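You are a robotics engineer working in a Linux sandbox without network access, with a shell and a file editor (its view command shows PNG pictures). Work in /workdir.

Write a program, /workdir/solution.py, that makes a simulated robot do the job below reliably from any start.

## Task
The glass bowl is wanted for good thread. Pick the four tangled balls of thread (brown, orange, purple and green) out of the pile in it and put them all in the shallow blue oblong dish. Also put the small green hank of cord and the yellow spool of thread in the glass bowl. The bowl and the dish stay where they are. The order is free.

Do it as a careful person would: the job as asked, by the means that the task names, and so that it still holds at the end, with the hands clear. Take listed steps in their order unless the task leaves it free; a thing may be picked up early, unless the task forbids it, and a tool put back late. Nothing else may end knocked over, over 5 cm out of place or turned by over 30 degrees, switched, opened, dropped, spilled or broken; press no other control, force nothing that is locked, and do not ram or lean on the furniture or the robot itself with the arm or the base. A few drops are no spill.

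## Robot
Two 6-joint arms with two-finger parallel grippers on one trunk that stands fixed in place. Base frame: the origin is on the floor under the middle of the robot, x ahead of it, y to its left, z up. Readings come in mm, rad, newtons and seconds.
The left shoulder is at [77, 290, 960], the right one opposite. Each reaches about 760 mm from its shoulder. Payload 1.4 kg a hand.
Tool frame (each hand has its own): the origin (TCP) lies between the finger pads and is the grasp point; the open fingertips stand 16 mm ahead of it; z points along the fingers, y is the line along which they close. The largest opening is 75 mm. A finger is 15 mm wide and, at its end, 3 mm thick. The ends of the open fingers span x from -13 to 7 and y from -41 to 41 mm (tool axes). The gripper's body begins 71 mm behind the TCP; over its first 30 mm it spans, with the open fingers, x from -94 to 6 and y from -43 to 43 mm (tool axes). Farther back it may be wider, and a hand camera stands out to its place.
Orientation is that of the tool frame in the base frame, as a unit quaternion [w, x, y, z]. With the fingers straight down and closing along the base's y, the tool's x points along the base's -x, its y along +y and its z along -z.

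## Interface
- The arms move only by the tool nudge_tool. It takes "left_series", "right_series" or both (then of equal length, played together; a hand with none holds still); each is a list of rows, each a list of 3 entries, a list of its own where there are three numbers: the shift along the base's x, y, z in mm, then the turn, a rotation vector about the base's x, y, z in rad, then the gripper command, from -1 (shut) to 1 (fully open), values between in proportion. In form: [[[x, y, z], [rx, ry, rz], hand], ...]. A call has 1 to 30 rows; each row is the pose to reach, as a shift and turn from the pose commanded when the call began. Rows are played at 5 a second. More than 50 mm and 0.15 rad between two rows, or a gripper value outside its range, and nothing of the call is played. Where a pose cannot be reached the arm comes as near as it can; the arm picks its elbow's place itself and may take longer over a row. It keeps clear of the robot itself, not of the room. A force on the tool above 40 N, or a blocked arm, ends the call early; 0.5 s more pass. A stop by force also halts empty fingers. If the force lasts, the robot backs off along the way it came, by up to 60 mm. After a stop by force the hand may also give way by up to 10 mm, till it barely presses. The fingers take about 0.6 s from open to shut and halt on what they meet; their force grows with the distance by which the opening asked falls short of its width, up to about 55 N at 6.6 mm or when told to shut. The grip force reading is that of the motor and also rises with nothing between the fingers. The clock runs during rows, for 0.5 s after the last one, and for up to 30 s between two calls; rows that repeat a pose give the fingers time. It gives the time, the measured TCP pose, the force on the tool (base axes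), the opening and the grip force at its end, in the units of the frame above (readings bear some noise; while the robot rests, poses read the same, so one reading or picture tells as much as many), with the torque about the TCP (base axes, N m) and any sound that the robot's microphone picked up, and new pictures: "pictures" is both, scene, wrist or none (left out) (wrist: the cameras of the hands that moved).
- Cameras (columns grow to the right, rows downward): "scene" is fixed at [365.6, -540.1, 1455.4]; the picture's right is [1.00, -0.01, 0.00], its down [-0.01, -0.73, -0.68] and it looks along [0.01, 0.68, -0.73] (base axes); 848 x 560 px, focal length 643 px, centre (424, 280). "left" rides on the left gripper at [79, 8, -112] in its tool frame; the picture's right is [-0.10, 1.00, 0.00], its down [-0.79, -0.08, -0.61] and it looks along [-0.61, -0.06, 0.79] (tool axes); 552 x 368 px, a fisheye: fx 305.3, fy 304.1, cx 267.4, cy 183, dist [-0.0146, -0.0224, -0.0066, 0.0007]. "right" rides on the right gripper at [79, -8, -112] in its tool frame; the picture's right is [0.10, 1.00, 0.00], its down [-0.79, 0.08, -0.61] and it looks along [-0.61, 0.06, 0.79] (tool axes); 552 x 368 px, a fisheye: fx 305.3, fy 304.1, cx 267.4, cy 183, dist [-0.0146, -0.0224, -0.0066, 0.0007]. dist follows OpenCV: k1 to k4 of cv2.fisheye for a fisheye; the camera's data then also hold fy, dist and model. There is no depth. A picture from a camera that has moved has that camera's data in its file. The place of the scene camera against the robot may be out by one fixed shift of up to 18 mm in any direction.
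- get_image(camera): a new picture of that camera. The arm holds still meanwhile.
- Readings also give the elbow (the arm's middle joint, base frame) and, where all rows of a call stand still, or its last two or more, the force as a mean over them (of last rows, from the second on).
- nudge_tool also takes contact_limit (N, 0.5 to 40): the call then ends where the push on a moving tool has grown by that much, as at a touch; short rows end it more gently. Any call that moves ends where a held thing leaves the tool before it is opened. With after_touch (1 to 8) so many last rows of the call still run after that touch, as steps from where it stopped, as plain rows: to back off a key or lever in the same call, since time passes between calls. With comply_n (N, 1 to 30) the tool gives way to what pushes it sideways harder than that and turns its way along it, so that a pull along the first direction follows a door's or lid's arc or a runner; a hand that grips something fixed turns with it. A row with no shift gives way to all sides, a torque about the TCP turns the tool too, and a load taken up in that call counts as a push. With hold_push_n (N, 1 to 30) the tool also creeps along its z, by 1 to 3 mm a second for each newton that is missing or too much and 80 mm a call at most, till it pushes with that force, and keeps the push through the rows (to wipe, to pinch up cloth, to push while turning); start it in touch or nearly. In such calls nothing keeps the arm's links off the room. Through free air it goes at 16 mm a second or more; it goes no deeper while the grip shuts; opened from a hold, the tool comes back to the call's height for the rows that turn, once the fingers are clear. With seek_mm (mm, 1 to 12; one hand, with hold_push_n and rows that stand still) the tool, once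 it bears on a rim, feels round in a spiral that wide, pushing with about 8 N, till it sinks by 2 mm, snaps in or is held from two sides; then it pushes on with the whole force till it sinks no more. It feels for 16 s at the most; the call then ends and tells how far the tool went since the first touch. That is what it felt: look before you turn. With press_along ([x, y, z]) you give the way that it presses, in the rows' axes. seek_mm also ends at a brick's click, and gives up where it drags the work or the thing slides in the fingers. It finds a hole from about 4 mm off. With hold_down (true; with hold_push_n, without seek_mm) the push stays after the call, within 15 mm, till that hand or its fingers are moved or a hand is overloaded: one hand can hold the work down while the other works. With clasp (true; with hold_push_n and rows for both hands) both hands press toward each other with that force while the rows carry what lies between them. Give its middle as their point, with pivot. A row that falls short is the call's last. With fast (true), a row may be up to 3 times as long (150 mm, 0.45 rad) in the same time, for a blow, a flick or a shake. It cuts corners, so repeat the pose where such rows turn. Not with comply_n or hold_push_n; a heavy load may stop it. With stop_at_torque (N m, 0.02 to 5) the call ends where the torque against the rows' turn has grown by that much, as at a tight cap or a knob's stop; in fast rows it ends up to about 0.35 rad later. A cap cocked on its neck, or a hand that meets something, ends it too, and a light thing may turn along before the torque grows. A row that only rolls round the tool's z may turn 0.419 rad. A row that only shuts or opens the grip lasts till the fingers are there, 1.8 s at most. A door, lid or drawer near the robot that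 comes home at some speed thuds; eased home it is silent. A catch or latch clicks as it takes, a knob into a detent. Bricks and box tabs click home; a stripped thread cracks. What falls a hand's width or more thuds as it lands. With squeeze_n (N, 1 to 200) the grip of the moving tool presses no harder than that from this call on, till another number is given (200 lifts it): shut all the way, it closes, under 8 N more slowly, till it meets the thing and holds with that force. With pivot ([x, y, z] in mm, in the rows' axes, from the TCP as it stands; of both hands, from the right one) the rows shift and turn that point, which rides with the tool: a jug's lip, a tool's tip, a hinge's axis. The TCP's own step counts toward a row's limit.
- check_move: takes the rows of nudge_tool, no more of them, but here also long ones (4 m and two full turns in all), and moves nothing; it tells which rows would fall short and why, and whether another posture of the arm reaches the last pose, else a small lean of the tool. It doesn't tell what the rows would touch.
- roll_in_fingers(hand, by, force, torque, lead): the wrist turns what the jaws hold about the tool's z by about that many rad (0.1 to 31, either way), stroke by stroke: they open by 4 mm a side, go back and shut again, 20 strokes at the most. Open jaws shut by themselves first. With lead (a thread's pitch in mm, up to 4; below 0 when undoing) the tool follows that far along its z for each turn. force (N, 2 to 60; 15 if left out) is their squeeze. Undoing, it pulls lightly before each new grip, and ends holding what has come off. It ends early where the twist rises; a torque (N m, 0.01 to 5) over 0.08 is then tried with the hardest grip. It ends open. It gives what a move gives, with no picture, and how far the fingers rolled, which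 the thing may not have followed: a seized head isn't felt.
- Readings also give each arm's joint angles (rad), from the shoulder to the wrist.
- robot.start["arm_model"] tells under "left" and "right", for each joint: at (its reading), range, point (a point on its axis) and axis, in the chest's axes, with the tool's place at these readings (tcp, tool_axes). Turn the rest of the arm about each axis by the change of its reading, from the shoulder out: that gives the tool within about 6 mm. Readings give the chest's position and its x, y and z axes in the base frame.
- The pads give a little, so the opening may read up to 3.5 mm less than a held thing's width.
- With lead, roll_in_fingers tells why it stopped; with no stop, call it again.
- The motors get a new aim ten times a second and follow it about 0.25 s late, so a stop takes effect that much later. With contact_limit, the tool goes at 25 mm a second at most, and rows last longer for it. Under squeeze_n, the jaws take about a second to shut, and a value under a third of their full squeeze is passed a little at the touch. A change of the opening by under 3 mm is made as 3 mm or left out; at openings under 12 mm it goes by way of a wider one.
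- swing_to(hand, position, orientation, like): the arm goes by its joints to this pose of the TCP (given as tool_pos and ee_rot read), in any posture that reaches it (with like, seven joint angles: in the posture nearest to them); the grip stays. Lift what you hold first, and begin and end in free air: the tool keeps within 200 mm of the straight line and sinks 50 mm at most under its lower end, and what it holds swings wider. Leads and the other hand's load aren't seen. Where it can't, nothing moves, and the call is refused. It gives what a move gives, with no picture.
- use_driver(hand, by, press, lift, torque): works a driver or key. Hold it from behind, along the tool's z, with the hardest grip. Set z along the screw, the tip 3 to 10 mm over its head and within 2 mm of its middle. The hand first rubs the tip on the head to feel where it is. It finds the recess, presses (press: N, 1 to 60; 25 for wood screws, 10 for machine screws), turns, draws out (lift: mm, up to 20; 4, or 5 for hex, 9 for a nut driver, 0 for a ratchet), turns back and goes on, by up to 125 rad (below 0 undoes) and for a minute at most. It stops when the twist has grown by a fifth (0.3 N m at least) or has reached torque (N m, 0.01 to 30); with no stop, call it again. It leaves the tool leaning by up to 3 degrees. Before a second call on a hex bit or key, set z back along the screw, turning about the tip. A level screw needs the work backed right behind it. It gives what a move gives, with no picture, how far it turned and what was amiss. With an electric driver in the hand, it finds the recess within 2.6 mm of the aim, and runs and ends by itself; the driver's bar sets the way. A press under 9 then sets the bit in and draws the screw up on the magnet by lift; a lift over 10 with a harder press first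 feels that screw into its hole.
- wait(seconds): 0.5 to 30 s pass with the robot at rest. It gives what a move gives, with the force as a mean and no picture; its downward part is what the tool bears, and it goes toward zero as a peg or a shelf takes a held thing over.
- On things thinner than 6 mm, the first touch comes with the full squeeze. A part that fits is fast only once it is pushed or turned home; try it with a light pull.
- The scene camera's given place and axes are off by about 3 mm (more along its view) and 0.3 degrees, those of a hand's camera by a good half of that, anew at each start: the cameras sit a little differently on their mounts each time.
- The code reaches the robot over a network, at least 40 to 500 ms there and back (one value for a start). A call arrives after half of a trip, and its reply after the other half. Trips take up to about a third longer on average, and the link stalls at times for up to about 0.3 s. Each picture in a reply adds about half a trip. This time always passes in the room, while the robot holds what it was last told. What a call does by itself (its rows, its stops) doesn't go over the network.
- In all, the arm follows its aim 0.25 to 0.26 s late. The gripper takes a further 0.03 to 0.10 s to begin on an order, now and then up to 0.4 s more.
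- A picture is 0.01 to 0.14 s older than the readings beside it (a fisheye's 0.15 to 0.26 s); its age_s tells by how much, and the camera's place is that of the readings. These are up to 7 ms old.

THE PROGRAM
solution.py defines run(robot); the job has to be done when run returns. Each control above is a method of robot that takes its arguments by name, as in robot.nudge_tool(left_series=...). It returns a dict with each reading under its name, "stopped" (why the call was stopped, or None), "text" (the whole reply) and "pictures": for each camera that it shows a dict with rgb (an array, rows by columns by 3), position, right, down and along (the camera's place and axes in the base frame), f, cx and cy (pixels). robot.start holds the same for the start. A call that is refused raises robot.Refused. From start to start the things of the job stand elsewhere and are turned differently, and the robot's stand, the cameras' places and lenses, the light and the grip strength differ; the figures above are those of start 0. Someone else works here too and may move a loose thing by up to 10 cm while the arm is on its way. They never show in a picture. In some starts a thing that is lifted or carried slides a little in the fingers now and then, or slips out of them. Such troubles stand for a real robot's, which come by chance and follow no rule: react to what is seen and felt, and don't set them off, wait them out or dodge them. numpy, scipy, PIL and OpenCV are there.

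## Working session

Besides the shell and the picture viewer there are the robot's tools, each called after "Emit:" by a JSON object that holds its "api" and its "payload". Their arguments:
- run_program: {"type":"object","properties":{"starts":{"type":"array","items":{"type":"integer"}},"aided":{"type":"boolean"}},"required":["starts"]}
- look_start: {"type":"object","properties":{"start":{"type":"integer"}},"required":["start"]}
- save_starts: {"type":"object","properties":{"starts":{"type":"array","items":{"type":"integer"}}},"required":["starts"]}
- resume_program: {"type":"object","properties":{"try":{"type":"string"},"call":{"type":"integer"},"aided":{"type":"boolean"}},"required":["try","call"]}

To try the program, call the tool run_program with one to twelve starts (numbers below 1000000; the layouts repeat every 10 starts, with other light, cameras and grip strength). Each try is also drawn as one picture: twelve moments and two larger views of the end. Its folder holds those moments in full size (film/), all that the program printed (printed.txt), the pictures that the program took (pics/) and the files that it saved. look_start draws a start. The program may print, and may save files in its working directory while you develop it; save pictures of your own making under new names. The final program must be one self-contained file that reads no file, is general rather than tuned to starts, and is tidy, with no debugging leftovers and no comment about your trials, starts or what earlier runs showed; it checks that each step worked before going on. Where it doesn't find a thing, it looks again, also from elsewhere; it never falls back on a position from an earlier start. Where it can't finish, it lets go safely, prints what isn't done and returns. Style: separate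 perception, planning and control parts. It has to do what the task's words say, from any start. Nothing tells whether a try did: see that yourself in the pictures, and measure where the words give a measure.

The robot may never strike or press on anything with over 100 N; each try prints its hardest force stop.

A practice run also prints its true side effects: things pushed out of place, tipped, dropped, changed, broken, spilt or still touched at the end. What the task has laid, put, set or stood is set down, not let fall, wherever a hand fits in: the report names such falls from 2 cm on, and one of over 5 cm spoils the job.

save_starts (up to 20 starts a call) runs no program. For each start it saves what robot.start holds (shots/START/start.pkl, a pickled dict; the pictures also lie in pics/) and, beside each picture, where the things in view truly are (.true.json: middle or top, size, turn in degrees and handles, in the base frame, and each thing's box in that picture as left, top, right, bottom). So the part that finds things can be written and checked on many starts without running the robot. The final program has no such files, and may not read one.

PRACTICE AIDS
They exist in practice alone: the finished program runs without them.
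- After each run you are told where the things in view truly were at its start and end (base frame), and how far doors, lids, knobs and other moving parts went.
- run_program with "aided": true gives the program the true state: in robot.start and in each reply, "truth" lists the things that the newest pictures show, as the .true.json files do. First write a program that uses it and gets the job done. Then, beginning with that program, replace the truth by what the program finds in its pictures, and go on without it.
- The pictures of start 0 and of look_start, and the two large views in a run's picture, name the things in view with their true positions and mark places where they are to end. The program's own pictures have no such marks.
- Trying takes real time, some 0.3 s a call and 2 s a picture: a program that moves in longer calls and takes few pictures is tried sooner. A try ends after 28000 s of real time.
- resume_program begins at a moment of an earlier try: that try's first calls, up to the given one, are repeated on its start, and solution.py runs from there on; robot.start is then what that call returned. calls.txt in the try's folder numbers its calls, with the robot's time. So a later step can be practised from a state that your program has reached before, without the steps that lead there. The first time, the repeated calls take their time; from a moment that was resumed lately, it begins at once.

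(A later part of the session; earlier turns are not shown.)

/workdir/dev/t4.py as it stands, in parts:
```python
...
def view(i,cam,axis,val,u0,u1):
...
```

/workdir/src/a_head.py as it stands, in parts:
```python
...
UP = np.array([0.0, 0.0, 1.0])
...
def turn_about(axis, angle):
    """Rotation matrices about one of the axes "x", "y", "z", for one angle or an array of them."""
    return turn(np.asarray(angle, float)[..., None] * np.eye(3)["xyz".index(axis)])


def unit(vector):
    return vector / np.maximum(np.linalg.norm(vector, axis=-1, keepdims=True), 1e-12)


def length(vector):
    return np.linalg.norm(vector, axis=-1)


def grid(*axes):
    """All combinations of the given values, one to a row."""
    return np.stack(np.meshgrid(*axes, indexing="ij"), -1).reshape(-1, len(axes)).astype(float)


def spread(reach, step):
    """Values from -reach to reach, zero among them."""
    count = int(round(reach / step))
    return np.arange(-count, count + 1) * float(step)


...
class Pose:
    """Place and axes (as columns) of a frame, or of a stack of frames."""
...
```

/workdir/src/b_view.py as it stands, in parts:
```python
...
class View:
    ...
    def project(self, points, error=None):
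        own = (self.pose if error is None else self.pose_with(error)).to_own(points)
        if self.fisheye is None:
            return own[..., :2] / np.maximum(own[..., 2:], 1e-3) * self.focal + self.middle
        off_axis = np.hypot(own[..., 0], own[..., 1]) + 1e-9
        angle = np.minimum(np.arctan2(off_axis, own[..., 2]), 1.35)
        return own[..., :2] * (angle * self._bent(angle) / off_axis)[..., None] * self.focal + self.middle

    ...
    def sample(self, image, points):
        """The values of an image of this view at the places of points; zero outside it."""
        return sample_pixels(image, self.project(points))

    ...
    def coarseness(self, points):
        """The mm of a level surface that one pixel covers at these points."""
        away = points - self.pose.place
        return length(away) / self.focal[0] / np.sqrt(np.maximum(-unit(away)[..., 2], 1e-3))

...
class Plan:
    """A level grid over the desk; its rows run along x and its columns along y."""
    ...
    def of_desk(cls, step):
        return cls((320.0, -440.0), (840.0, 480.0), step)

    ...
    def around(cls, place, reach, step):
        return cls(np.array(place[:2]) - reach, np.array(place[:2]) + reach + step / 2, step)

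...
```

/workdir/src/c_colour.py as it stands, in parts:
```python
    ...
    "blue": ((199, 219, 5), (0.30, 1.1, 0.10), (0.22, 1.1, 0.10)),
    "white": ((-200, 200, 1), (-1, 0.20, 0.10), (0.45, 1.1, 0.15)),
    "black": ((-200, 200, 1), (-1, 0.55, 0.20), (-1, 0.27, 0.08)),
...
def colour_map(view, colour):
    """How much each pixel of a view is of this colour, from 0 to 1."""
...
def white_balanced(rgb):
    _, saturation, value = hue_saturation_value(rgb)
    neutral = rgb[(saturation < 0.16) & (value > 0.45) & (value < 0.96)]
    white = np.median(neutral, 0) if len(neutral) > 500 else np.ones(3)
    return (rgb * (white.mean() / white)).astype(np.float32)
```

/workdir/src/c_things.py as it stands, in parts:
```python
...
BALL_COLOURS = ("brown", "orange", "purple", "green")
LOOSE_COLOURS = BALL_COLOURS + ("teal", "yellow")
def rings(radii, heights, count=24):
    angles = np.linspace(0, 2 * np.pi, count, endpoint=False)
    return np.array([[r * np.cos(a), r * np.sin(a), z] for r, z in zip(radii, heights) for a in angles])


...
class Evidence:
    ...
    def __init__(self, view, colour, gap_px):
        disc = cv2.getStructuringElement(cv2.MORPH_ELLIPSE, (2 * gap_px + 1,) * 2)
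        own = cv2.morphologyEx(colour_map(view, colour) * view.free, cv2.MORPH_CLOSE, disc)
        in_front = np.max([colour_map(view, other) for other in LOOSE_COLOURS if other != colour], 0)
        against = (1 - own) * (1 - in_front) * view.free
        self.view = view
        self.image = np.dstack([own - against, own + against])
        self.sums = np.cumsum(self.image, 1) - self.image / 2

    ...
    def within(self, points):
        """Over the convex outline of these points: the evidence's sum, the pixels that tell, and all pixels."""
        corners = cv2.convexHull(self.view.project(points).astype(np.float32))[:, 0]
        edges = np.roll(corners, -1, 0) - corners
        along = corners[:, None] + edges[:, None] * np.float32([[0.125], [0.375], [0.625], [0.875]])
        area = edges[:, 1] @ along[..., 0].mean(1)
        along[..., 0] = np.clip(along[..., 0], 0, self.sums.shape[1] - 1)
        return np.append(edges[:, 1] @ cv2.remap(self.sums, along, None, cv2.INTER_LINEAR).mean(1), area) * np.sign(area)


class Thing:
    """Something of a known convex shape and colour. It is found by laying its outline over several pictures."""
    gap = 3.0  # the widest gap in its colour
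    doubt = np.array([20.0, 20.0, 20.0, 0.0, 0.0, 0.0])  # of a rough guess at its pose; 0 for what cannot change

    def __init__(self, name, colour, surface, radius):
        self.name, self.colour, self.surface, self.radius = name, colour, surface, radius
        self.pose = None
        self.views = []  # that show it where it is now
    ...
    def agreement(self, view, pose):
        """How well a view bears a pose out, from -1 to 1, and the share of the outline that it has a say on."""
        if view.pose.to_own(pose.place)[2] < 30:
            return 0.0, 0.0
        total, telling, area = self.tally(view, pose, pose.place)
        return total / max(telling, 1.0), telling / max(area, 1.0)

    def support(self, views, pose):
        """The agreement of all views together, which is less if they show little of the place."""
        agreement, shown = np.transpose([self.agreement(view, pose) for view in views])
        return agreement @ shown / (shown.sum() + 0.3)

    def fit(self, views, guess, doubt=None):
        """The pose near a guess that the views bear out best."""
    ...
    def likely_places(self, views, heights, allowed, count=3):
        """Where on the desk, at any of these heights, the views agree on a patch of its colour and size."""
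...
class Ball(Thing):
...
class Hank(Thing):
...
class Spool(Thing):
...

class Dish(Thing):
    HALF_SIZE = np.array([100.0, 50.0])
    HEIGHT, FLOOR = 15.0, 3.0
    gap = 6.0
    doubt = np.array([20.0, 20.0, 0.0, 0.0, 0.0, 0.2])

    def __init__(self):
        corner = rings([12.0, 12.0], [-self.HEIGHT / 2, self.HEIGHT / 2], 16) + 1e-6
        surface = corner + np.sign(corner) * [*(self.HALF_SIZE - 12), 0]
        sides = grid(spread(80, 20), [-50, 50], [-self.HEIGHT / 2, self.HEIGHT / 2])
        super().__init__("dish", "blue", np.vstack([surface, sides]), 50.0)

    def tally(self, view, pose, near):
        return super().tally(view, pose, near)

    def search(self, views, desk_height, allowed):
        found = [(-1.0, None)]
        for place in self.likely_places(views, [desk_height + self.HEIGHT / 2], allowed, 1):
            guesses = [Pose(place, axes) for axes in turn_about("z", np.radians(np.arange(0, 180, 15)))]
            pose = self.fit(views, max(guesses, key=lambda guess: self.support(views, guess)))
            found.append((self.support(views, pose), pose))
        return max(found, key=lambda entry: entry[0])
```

View /workdir/dev/w.png

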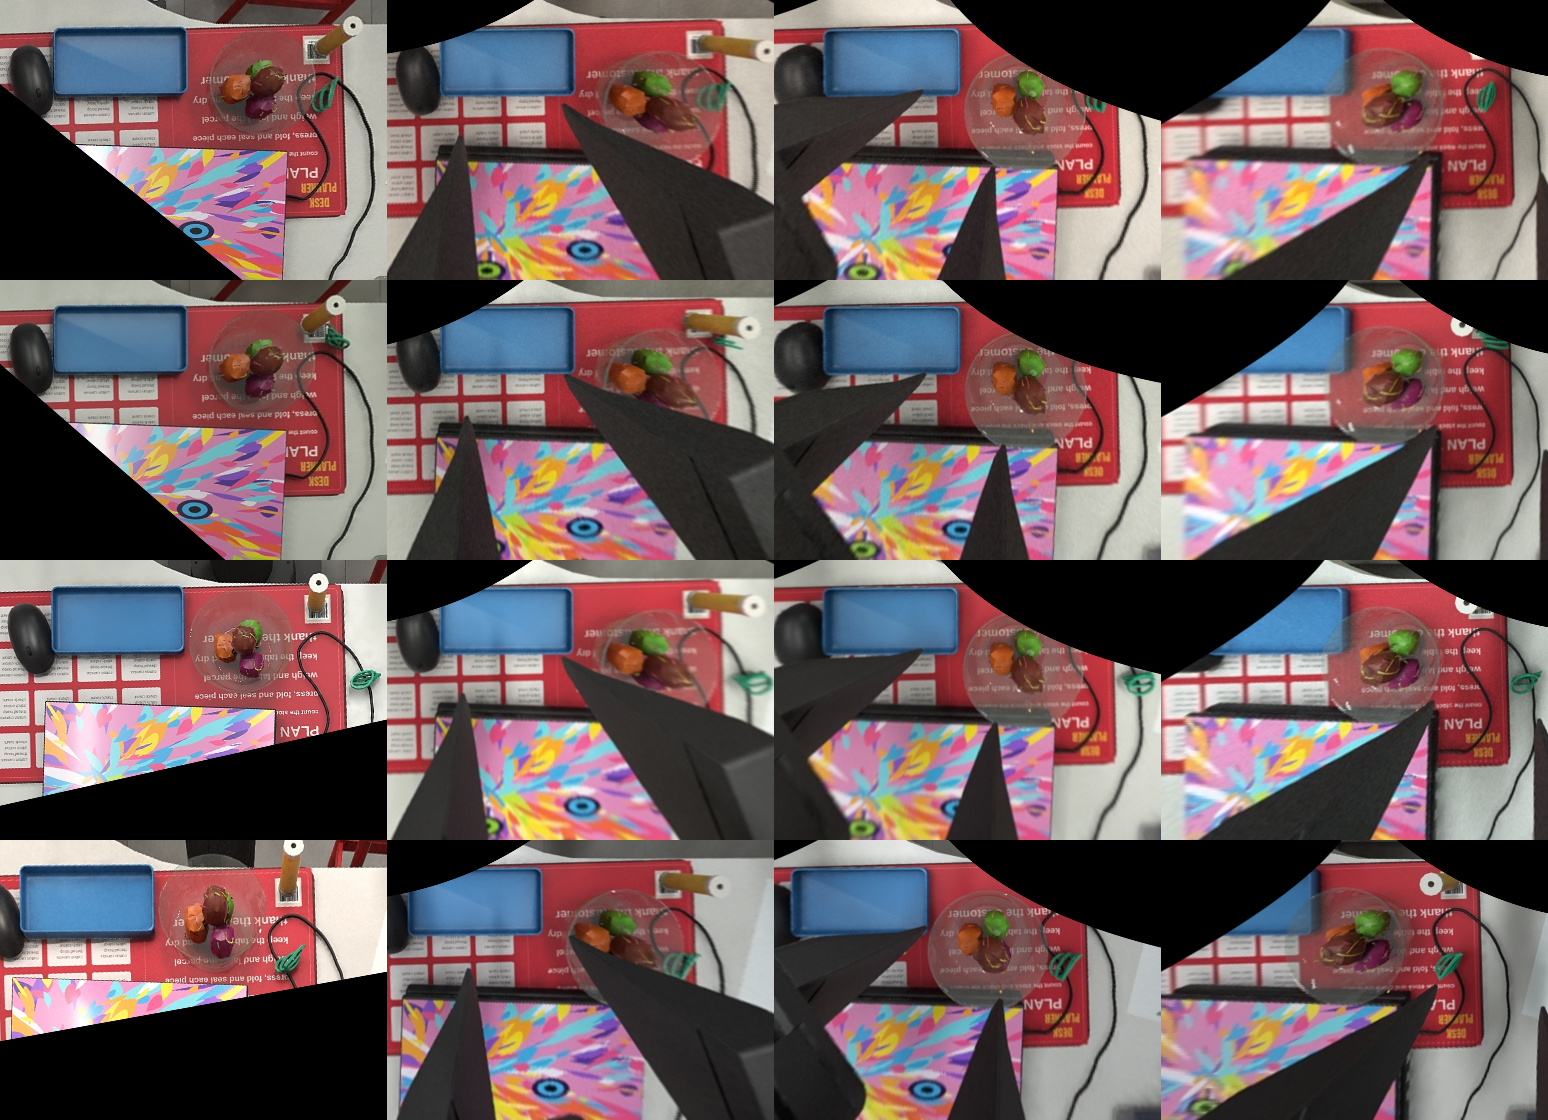

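```bash
cd /workdir; python - <<'E'
import re
s=open('src/c_things.py').read()
old=s[s.index("        in_front = np.max"):s.index("        self.view = view")]
s=s.replace(old,'''        loose = np.max([colour_map(view, other) for other in LOOSE_COLOURS + (colour,)], 0)
        against = (1 - np.maximum(own, cv2.morphologyEx(loose, cv2.MORPH_CLOSE, disc))) * view.free
''')
old=s[s.index("        corners = cv2.convexHull(self.view"):s.index("class Thing:")]
s=s.replace(old,'''        hull = cv2.convexHull(self.view.project(points).astype(np.float32))
        corners = hull[:, 0]
        edges = np.roll(corners, -1, 0) - corners
        top, bottom = np.clip([corners[:, 1].min(), corners[:, 1].max()], 0, len(self.sums) - 1)
        rows = top + (bottom - top) * (np.arange(48)[:, None] + 0.5) / 48
        crossings = corners[:, 0] + (rows - corners[:, 1]) * edges[:, 0] / np.where(edges[:, 1] == 0, 1, edges[:, 1])
        left = crossings[:, edges[:, 1] < 0].max(1, initial=0)
        right = crossings[:, edges[:, 1] > 0].min(1, initial=self.sums.shape[1] - 1)
        ends = np.float32([np.minimum(left, right), right]).clip(0)
        sums = cv2.remap(self.sums, ends, np.float32([rows[:, 0]] * 2), cv2.INTER_LINEAR).mean(1)
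        return np.append((sums[1] - sums[0]) * (bottom - top), cv2.contourArea(hull))


''')
s=s[:s.index("class Dish(Thing)")]+'''class Slab(Thing):
    """A flat oblong thing at a known height over the desk; its x runs along its length."""
    doubt = np.array([20.0, 20.0, 0.0, 0.0, 0.0, 0.2])

    def __init__(self, name, colour, half_size, rounding, heights):
        self.half_size, self.top = np.array(half_size), heights[-1]
        corners = rings([rounding] * len(heights), heights, 16) + 1e-6
        shares = grid(spread(1, 0.25), [-1, 1], heights)
        sides = np.vstack([shares * [half_size[0] - rounding, half_size[1], 1],
                           shares[:, [1, 0, 2]] * [half_size[0], half_size[1] - rounding, 1]])
        surface = np.vstack([corners + np.sign(corners) * [*(self.half_size - rounding), 0], sides])
        super().__init__(name, colour, surface, half_size[1])

    def inside_by(self, points):
        """How far points lie inside its outline, seen from above."""
        return (self.half_size - np.abs((points[..., :2] - self.pose.place[:2]) @ self.pose.axes[:2, :2])).min(-1)

    def search(self, views, desk_height, allowed):
        found = [(-1.0, None)]
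        for place in self.likely_places(views, [desk_height + self.top], allowed, 1):
            guesses = [Pose(place - self.top * UP, axes) for axes in turn_about("z", np.radians(np.arange(0, 180, 15)))]
            pose = self.fit(views, max(guesses, key=lambda guess: self.support(views, guess)))
            found.append((self.support(views, pose), pose))
        return max(found, key=lambda entry: entry[0])


class Dish(Slab):
    FLOOR = 3.0
    gap = 6.0

    def __init__(self):
        super().__init__("dish", "blue", (100.0, 50.0), 12.0, (0.0, 15.0))


class LaptopLid(Slab):
    gap = 12.0

    def __init__(self):
        super().__init__("laptop", "gaudy", (169.0, 119.0), 2.0, (28.5,))


class Bowl:
    """The glass bowl. It shows only as a haze, which ends at its rim."""
    name = "bowl"
    RIM, HEIGHT, FLOOR = 74.0, 52.0, 7.0

    def __init__(self):
        self.pose = None

    def rim_response(self, view, plan, desk_height):
        """For each place of a plan, how much the haze steps up into a circle about it, and the share of it in view."""
        points = plan.points(desk_height + self.HEIGHT)
        free = ndimage.minimum_filter(view.sample(view.free, points), 5) * (view.coarseness(points) < 2.5)
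        haze = view.sample(np.float32(np.sqrt(white_balanced(view.rgb).min(-1))), points)
        slopes = np.array([ndimage.gaussian_filter(haze, 1.0, order=order) for order in ((1, 0), (0, 1))])
        steepness = np.hypot(*slopes)
        slopes *= free * 0.4 / (0.2 ** 2 + steepness ** 2) 
        offsets = Plan.around((0, 0), 80, plan.step).xy
        ring = np.exp(-0.5 * ((length(offsets) - self.RIM) / 1.5) ** 2)
        ring /= ring.sum()
        inward = sum(cv2.filter2D(slope, -1, -ring * unit(offsets)[..., k], borderType=cv2.BORDER_CONSTANT)
                     for k, slope in enumerate(slopes))
        return inward, cv2.filter2D(np.float32(free), -1, ring, borderType=cv2.BORDER_CONSTANT)
'''
open('src/c_things.py','w').write(s)
s=open('src/c_colour.py').read()
s=s.replace('''    "white":''','''    "gaudy": ((25, 342, 5), (0.17, 1.1, 0.08), (0.48, 1.1, 0.10)),
    "white":''')
open('src/c_colour.py','w').write(s)
E
cat > dev/t13.py <<'E'
exec(open('/workdir/dev/lib.py').read())
C=pickle.load(open('dev/cache.pkl','rb'))
for M,V,T in C:
    lid=LaptopLid(); s,lid.pose=lid.search(V[:7],M.height,lambda xy:1.0)
    things={c:Ball(c) for c in BALL_COLOURS}; things.update({'cord hank':Hank(),'thread spool':Spool(),'washing tablet dish':Dish()})
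    out={'laptop':(s,lid.pose,0)}
    for k,t in things.items():
        t0=time.time(); s,p=t.search(V[:7],M.height,lambda xy:lid.inside_by(xy)<0); out[k]=(s,p,time.time()-t0)
    things['laptop']=lid
    off=np.median([p.place-T[k]['centre'] for k,(s,p,_) in out.items() if p is not None],0); off[2]=M.height-742
    print('off',off,end=' ')
    for k,(s,p,dt) in out.items():
        if p is None: print('  ',k,'none'); continue
        ax=p.axes[:,0 if k[-1] in 'hp' else 2]
        if k in BALL_COLOURS: print(k,'%.2f'%s,p.place-T[k]['centre']-off,end=' '); continue
        print('\n   %-8s %.2f'%(k[-8:],s),p.place-T[k]['centre']-off,'yaw %.0f/%s el %.0f'%(np.degrees(np.arctan2(ax[1],ax[0]))%180,T[k].get('yaw',0)%180,np.degrees(np.arcsin(ax[2]))), ' '.join('%.1f/%.1f'%things[k].agreement(v,p) for v in V) if 'spool' in k else '',end=' ')
    b=Bowl(); P=Plan.of_desk(2.0); R=np.array([b.rim_response(v,P,M.height) for v in V]); r=R[:,0].sum(0)/(R[:,1].sum(0)+.3)
    c=np.unravel_index(r.argmax(),r.shape); far=length(P.xy-P.xy[c])>12
    print('\n   bowl',P.xy[c]-T['glass bowl']['centre'][:2]-off[:2],'%.2f second %.2f'%(r[c],r[far].max()),' '.join('%.2f/%.1f'%(a[c]/(b[c]+.01),b[c]) for a,b in R))
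    for v in V: v.colours={}
E
python dev/t13.py
```

```text
off [ 0.5  4.1 -0.3] 
   laptop   0.83 [ 4.6  1.5 -8. ] yaw 89/88.0 el 0  brown 0.56 [-1.3  1.7  3.1] orange 0.58 [-1.3  0.3  4.8] purple 0.45 [ 3.6  1.2 -0.5] green 0.64 [-0.5 -1.1  3. ] 
   ord hank 0.63 [-1.6 -0.3 -0.7] yaw 114/11.0 el -85  
   ad spool 0.53 [ 0.5 -0.3  4.1] yaw 109/80.0 el 83 0.6/0.8 0.4/0.9 0.0/0.0 0.0/0.0 0.0/0.0 0.9/0.6 0.0/0.0 0.7/0.6 
   let dish 0.86 [ 1.  -2.8 -8. ] yaw 91/90.0 el 0  
   bowl [-0.5 -0.1] 0.30 second 0.25 0.21/1.0 0.34/0.5 0.35/0.7 0.05/0.3 0.25/0.9 0.29/0.5 0.43/0.7 0.52/0.6
off [-0.7  6.8 -3.3] 
   laptop   0.86 [ 3.  -0.5 -8. ] yaw 88/88.0 el 0  brown 0.62 [-1.8  0.1  3.1] orange 0.63 [-1.1 -0.1  5.3] purple 0.47 [ 3.2  0.9 -0.6] green 0.74 [-0.3 -0.8  2.9] 
   ord hank 0.73 [ 3.4  0.9 -3.9] yaw 44/20.0 el -13  
   ad spool 0.37 [-0.4  2.4 -1.9] yaw 129/20.0 el 85 0.3/0.7 0.4/0.9 0.0/0.0 -0.0/0.0 1.0/0.0 0.8/0.3 0.0/0.0 0.5/0.7 
   let dish 0.87 [ 0.3 -3.2 -8. ] yaw 90/90.0 el 0  
   bowl [-1.3 -0.8] 0.36 second 0.31 0.48/1.0 0.46/0.5 0.28/0.7 0.13/0.3 0.25/0.8 0.28/0.6 0.55/0.7 0.49/0.6
off [-2.7  5.5  2.1] 
   laptop   0.82 [ 2.7  0.  -8. ] yaw 88/88.0 el 0  brown 0.65 [-2.3  0.   2.7] orange 0.59 [-0.9 -0.   4.8] purple 0.47 [ 2.8  0.5 -0.7] green 0.72 [-0.3 -2.3  2.5] 
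   ord hank 0.48 [ 0.3 -3.  -1.2] yaw 162/139.0 el 18  
   ad spool 0.45 [-0.6  2.7 -1.4] yaw 112/82.0 el 81 0.4/0.7 0.5/0.9 0.0/0.0 0.0/-0.0 1.0/0.0 0.9/0.3 1.0/0.0 0.6/0.7 
   let dish 0.84 [ 0.7 -2.  -8. ] yaw 90/90.0 el 0  
   bowl [-1.3 -1.5] 0.32 second 0.23 0.37/1.0 0.40/0.6 0.32/0.7 0.13/0.3 0.24/0.8 0.31/0.6 0.42/0.7 0.40/0.6
off [ 0.2 -1.2  0.7] 
   laptop   0.85 [ 3.8  0.7 -8. ] yaw 89/88.0 el 0  brown 0.63 [-1.5  1.1  3. ] orange 0.71 [-0.9 -0.5  4.4] purple 0.44 [ 3.5  0.5 -0.5] green 0.63 [-0.2 -1.8  3.2] 
   ord hank 0.47 [-0.4 -2.5 -1.6] yaw 155/132.0 el 16  
   ad spool 0.57 [ 0.2  2.2 -0.4] yaw 96/174.0 el 81 0.6/0.8 0.6/0.8 0.0/0.0 0.0/0.0 1.0/0.0 0.7/0.6 0.0/0.0 0.8/0.6 
   let dish 0.84 [ 1.3 -2.2 -8. ] yaw 90/90.0 el 0  
   bowl [-0.2 -0.8] 0.29 second 0.28 0.22/1.0 0.33/0.6 0.32/0.7 0.14/0.3 0.21/0.9 0.31/0.6 0.43/0.7 0.49/0.6
off [2.1 0.1 0.1] 
   laptop   0.68 [53. 46. -8.] yaw 178/88.0 el 0  brown 0.45 [-3.1  1.1  1.4] orange 0.60 [-3.9 -0.3  2. ] purple 0.55 [ 1.3  0.4 -0.2] green 0.75 [-2.1 -1.1  3.2] 
   ord hank 0.52 [ 0.2 -0.6 -2.8] yaw 92/77.0 el -22  
   ad spool 0.40 [0.  0.3 0. ] yaw 42/156.0 el 84 0.0/0.8 0.5/0.9 0.8/0.6 0.1/0.1 0.3/0.7 0.7/0.6 1.0/0.0 0.5/0.5 
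   let dish 0.80 [-0.  -1.5 -8. ] yaw 91/90.0 el 0  
   bowl [-2.1  1.9] 0.37 second 0.30 0.57/1.0 0.29/0.4 0.31/0.8 0.20/0.4 0.36/0.7 0.26/0.7 0.39/0.8 0.50/0.6
off [1.2 5.4 0.1] 
   laptop   0.86 [ 4.1  0.3 -8. ] yaw 89/88.0 el 0  brown 0.62 [-1.2  0.3  1.4] orange 0.73 [-1.3 -0.1  4.5] purple 0.43 [2.9 0.1 0.5] green 0.73 [-0.1 -1.8  2.8] 
   ord hank 0.49 [ 0.1 -0.4  1.8] yaw 10/11.0 el 12  
   ad spool 0.56 [-0.3  1.   0.2] yaw 91/80.0 el 81 0.6/0.9 0.5/0.9 0.0/0.0 0.0/0.0 0.0/0.0 0.9/0.6 0.0/0.0 0.8/0.5 
   let dish 0.85 [ 2.  -2.7 -8. ] yaw 91/90.0 el 0  
   bowl [-1.2 -3.4] 0.32 second 0.25 0.40/1.0 0.54/0.5 0.32/0.7 0.37/0.3 0.13/1.0 0.27/0.5 0.32/0.7 0.39/0.6
off [-1.2 -1.5  2.1] 
   laptop   0.85 [ 2.3 -0.3 -8. ] yaw 88/88.0 el 0  brown 0.62 [-1.8  1.5  2.6] orange 0.72 [-1.9 -0.2  3.6] purple 0.51 [ 2.7  0.2 -0.1] green 0.66 [-1.1 -0.2  3. ] 
   ord hank 0.38 [ 0.7  1.4 -1.8] yaw 69/74.0 el -34  
   ad spool 0.47 [ 0.5  4.6 -1.6] yaw 104/89.0 el 80 0.2/0.7 0.6/0.8 0.0/0.0 -0.0/0.0 0.6/0.2 0.9/0.4 1.0/0.0 0.3/0.7 
   let dish 0.84 [-0.5 -2.6 -8. ] yaw 90/90.0 el 0  
   bowl [-0.8 -2.5] 0.30 second 0.25 0.35/1.0 0.43/0.5 0.32/0.7 0.34/0.3 0.11/0.9 0.28/0.5 0.32/0.7 0.42/0.6
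off [-3.3  4.7  1.2] 
   laptop   0.81 [ 5.2  0.4 -8. ] yaw 89/88.0 el 0  brown 0.52 [-1.   1.1  1.7] orange 0.53 [-0.3 -0.1  2.4] purple 0.60 [ 3.3  0.1 -0.2] green 0.58 [ 0.3 -1.3  3.8] 
   ord hank 0.66 [-1.  -1.7 -2.5] yaw 178/163.0 el -29  
   ad spool 0.50 [-0.3  0.5 -1.7] yaw 161/89.0 el 84 0.5/0.9 0.4/0.9 0.0/0.0 0.0/0.0 0.8/0.4 0.0/0.0 0.7/0.6 0.7/0.6 
   let dish 0.82 [ 1.6 -2.9 -8. ] yaw 91/90.0 el 0  
   bowl [-0.7 -0.7] 0.30 second 0.25 0.11/1.0 0.50/0.5 0.37/0.8 0.21/0.4 0.31/0.9 0.23/0.6 0.38/0.6 0.53/0.6
off [ 4.4 -2.8 -4.3] 
   laptop   0.86 [ 6.7  0.2 -8. ] yaw 88/88.0 el 0  brown 0.57 [-1.2  0.6  1.3] orange 0.75 [-3.3 -0.7  4. ] purple 0.24 [ 3.2 -0.2 -0. ] green 0.80 [-1.1 -2.7  2.6] 
   ord hank 0.29 [1.2 1.8 7.7] yaw 8/25.0 el -18  
   ad spool 0.49 [-1.6  2.3 -1.9] yaw 68/152.0 el 84 0.2/0.8 0.5/0.9 0.0/0.0 0.0/-0.0 0.8/0.4 0.8/0.7 0.0/0.0 0.8/0.4 
   let dish 0.87 [ 1.1 -5.1 -8. ] yaw 91/90.0 el 0  
   bowl [-2.4 -1.2] 0.30 second 0.25 0.34/1.0 0.07/0.5 0.24/0.9 0.02/0.5 0.35/0.8 0.42/0.9 0.30/0.6 0.62/0.6
off [-0.9 -5.6  4.6] 
   laptop   0.84 [ 1.4 -0.3 -8. ] yaw 88/88.0 el 0  brown 0.64 [-2.4  1.4  2.4] orange 0.56 [-1.4  0.3  4.3] purple 0.46 [ 2.3  0.6 -0.4] green 0.71 [-0.2 -1.1  2.8] 
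   ord hank 0.71 [ 2.5 -2.7  1. ] yaw 106/136.0 el -13  
   ad spool 0.38 [ 0.2  1.9 -1.2] yaw 114/120.0 el 81 0.1/0.7 0.5/0.9 0.0/0.0 0.0/-0.0 0.6/0.2 0.7/0.6 0.9/0.0 0.5/0.7 
   let dish 0.83 [-0.2 -2.2 -8. ] yaw 90/90.0 el 0  
   bowl [-1.1 -0.4] 0.34 second 0.25 0.45/1.0 0.30/0.6 0.32/0.7 0.20/0.3 0.29/0.8 0.33/0.6 0.39/0.8 0.45/0.6
off [-0.4  0.2 -1. ] 
   laptop   0.81 [ 3.6  0.5 -8. ] yaw 88/88.0 el 0  brown 0.40 [0.  2.  2.1] orange 0.39 [-0.9  0.4  4.5] purple 0.54 [ 3.4  0.4 -0.2] green 0.54 [-1.  -0.4  3.4] 
   ord hank 0.48 [-0.  -2.9 -0. ] yaw 132/106.0 el -9  
   ad spool 0.42 [-1.8 -1.  -2.6] yaw 19/90.0 el 83 0.4/0.8 0.3/0.9 0.0/0.0 0.0/0.0 0.8/0.5 0.0/0.0 0.5/0.6 0.3/0.6 
   let dish 0.81 [ 0.7 -2.4 -8. ] yaw 91/90.0 el 0  
   bowl [-1.6 -0.2] 0.32 second 0.26 0.22/1.0 0.46/0.6 0.43/0.8 0.22/0.6 0.25/1.0 0.23/0.4 0.34/0.6 0.54/0.6
```

```bash
cd /workdir; cat > dev/t15.py <<'E'
exec(open('/workdir/dev/lib.py').read())
C=pickle.load(open('dev/cache.pkl','rb'))
def resp(view,plan,h,sharp,soft,sig,feat):
    points = plan.points(h + 52)
    free = ndimage.minimum_filter(view.sample(view.free, points), 5) * (view.coarseness(points) < 2.5)
    rgb=white_balanced(view.rgb)
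    f={'min':np.sqrt(rgb.min(-1)),'sat':np.sqrt(rgb.min(-1))-0.6*np.sqrt(rgb.max(-1))}[feat]
    haze = view.sample(np.float32(f), points)
    g=ndimage.gaussian_filter(haze,sig,order=(1,0))+1j*ndimage.gaussian_filter(haze,sig,order=(0,1))
    w=free*2*soft*np.abs(g)/(soft**2+np.abs(g)**2)
    offsets = Plan.around((0, 0), 80, plan.step).xy
    ring = np.exp(-0.5 * ((length(offsets) - 74) / 1.5) ** 2); ring/=ring.sum()
    inward=np.arctan2(-offsets[...,1],-offsets[...,0]); tot=0
    for m in range(1,sharp+1):
        for fn in(np.cos,np.sin):
            tot=tot+cv2.filter2D(np.float32(w*fn(m*np.angle(g))),-1,ring*fn(m*inward),borderType=cv2.BORDER_CONSTANT)/sharp
    return tot,cv2.filter2D(np.float32(free), -1, ring, borderType=cv2.BORDER_CONSTANT)
P=Plan.of_desk(2.0)
for par in [(1,.2,1,'min'),(3,.2,1,'min'),(4,.3,1,'min'),(4,.2,1,'sat'),(4,.3,1,'sat'),(4,.3,.7,'sat'),(4,.5,.7,'min')]:
    out=[];one=[]
    for M,V,T in C:
        R=np.array([resp(v,P,M.height,*par) for v in V]); 
        r=R[:7,0].sum(0)/(R[:7,1].sum(0)+1); c=np.unravel_index(r.argmax(),r.shape); far=length(P.xy-P.xy[c])>12
        out.append((r[c],r[far].max()))
        for a,b in R:
            q=a/(b+.4); near=length(P.xy-P.xy[c])
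            if b[c]>.4: one.append((q[near<4].max(),q[(near>12)&(near<110)].max()))
    out=np.array(out); one=np.array(one)
    print(par,'all: min peak %.2f max second %.2f min ratio %.2f'%(out[:,0].min(),out[:,1].max(),(out[:,0]/out[:,1]).min()),'single: ok %.2f'%np.mean(one[:,0]>one[:,1]),np.percentile(one,[5,50,95],axis=0).T.round(2).tolist())
E
python dev/t15.py
```

```text
(1, 0.2, 1, 'min') all: min peak 0.23 max second 0.24 min ratio 1.10 single: ok 0.74 [[0.16, 0.27, 0.37], [0.17, 0.2, 0.24]]
(3, 0.2, 1, 'min') all: min peak 0.23 max second 0.15 min ratio 1.81 single: ok 0.93 [[0.14, 0.23, 0.34], [0.11, 0.15, 0.18]]
(4, 0.3, 1, 'min') all: min peak 0.27 max second 0.14 min ratio 2.04 single: ok 0.99 [[0.18, 0.26, 0.36], [0.1, 0.13, 0.16]]
(4, 0.2, 1, 'sat') all: min peak 0.26 max second 0.16 min ratio 1.79 single: ok 1.00 [[0.19, 0.26, 0.34], [0.11, 0.14, 0.2]]
(4, 0.3, 1, 'sat') all: min peak 0.32 max second 0.15 min ratio 2.37 single: ok 1.00 [[0.23, 0.31, 0.4], [0.12, 0.15, 0.21]]
(4, 0.3, 0.7, 'sat') all: min peak 0.27 max second 0.14 min ratio 2.09 single: ok 1.00 [[0.19, 0.27, 0.35], [0.09, 0.13, 0.16]]
(4, 0.5, 0.7, 'min') all: min peak 0.28 max second 0.14 min ratio 2.10 single: ok 1.00 [[0.2, 0.27, 0.38], [0.09, 0.12, 0.16]]
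```

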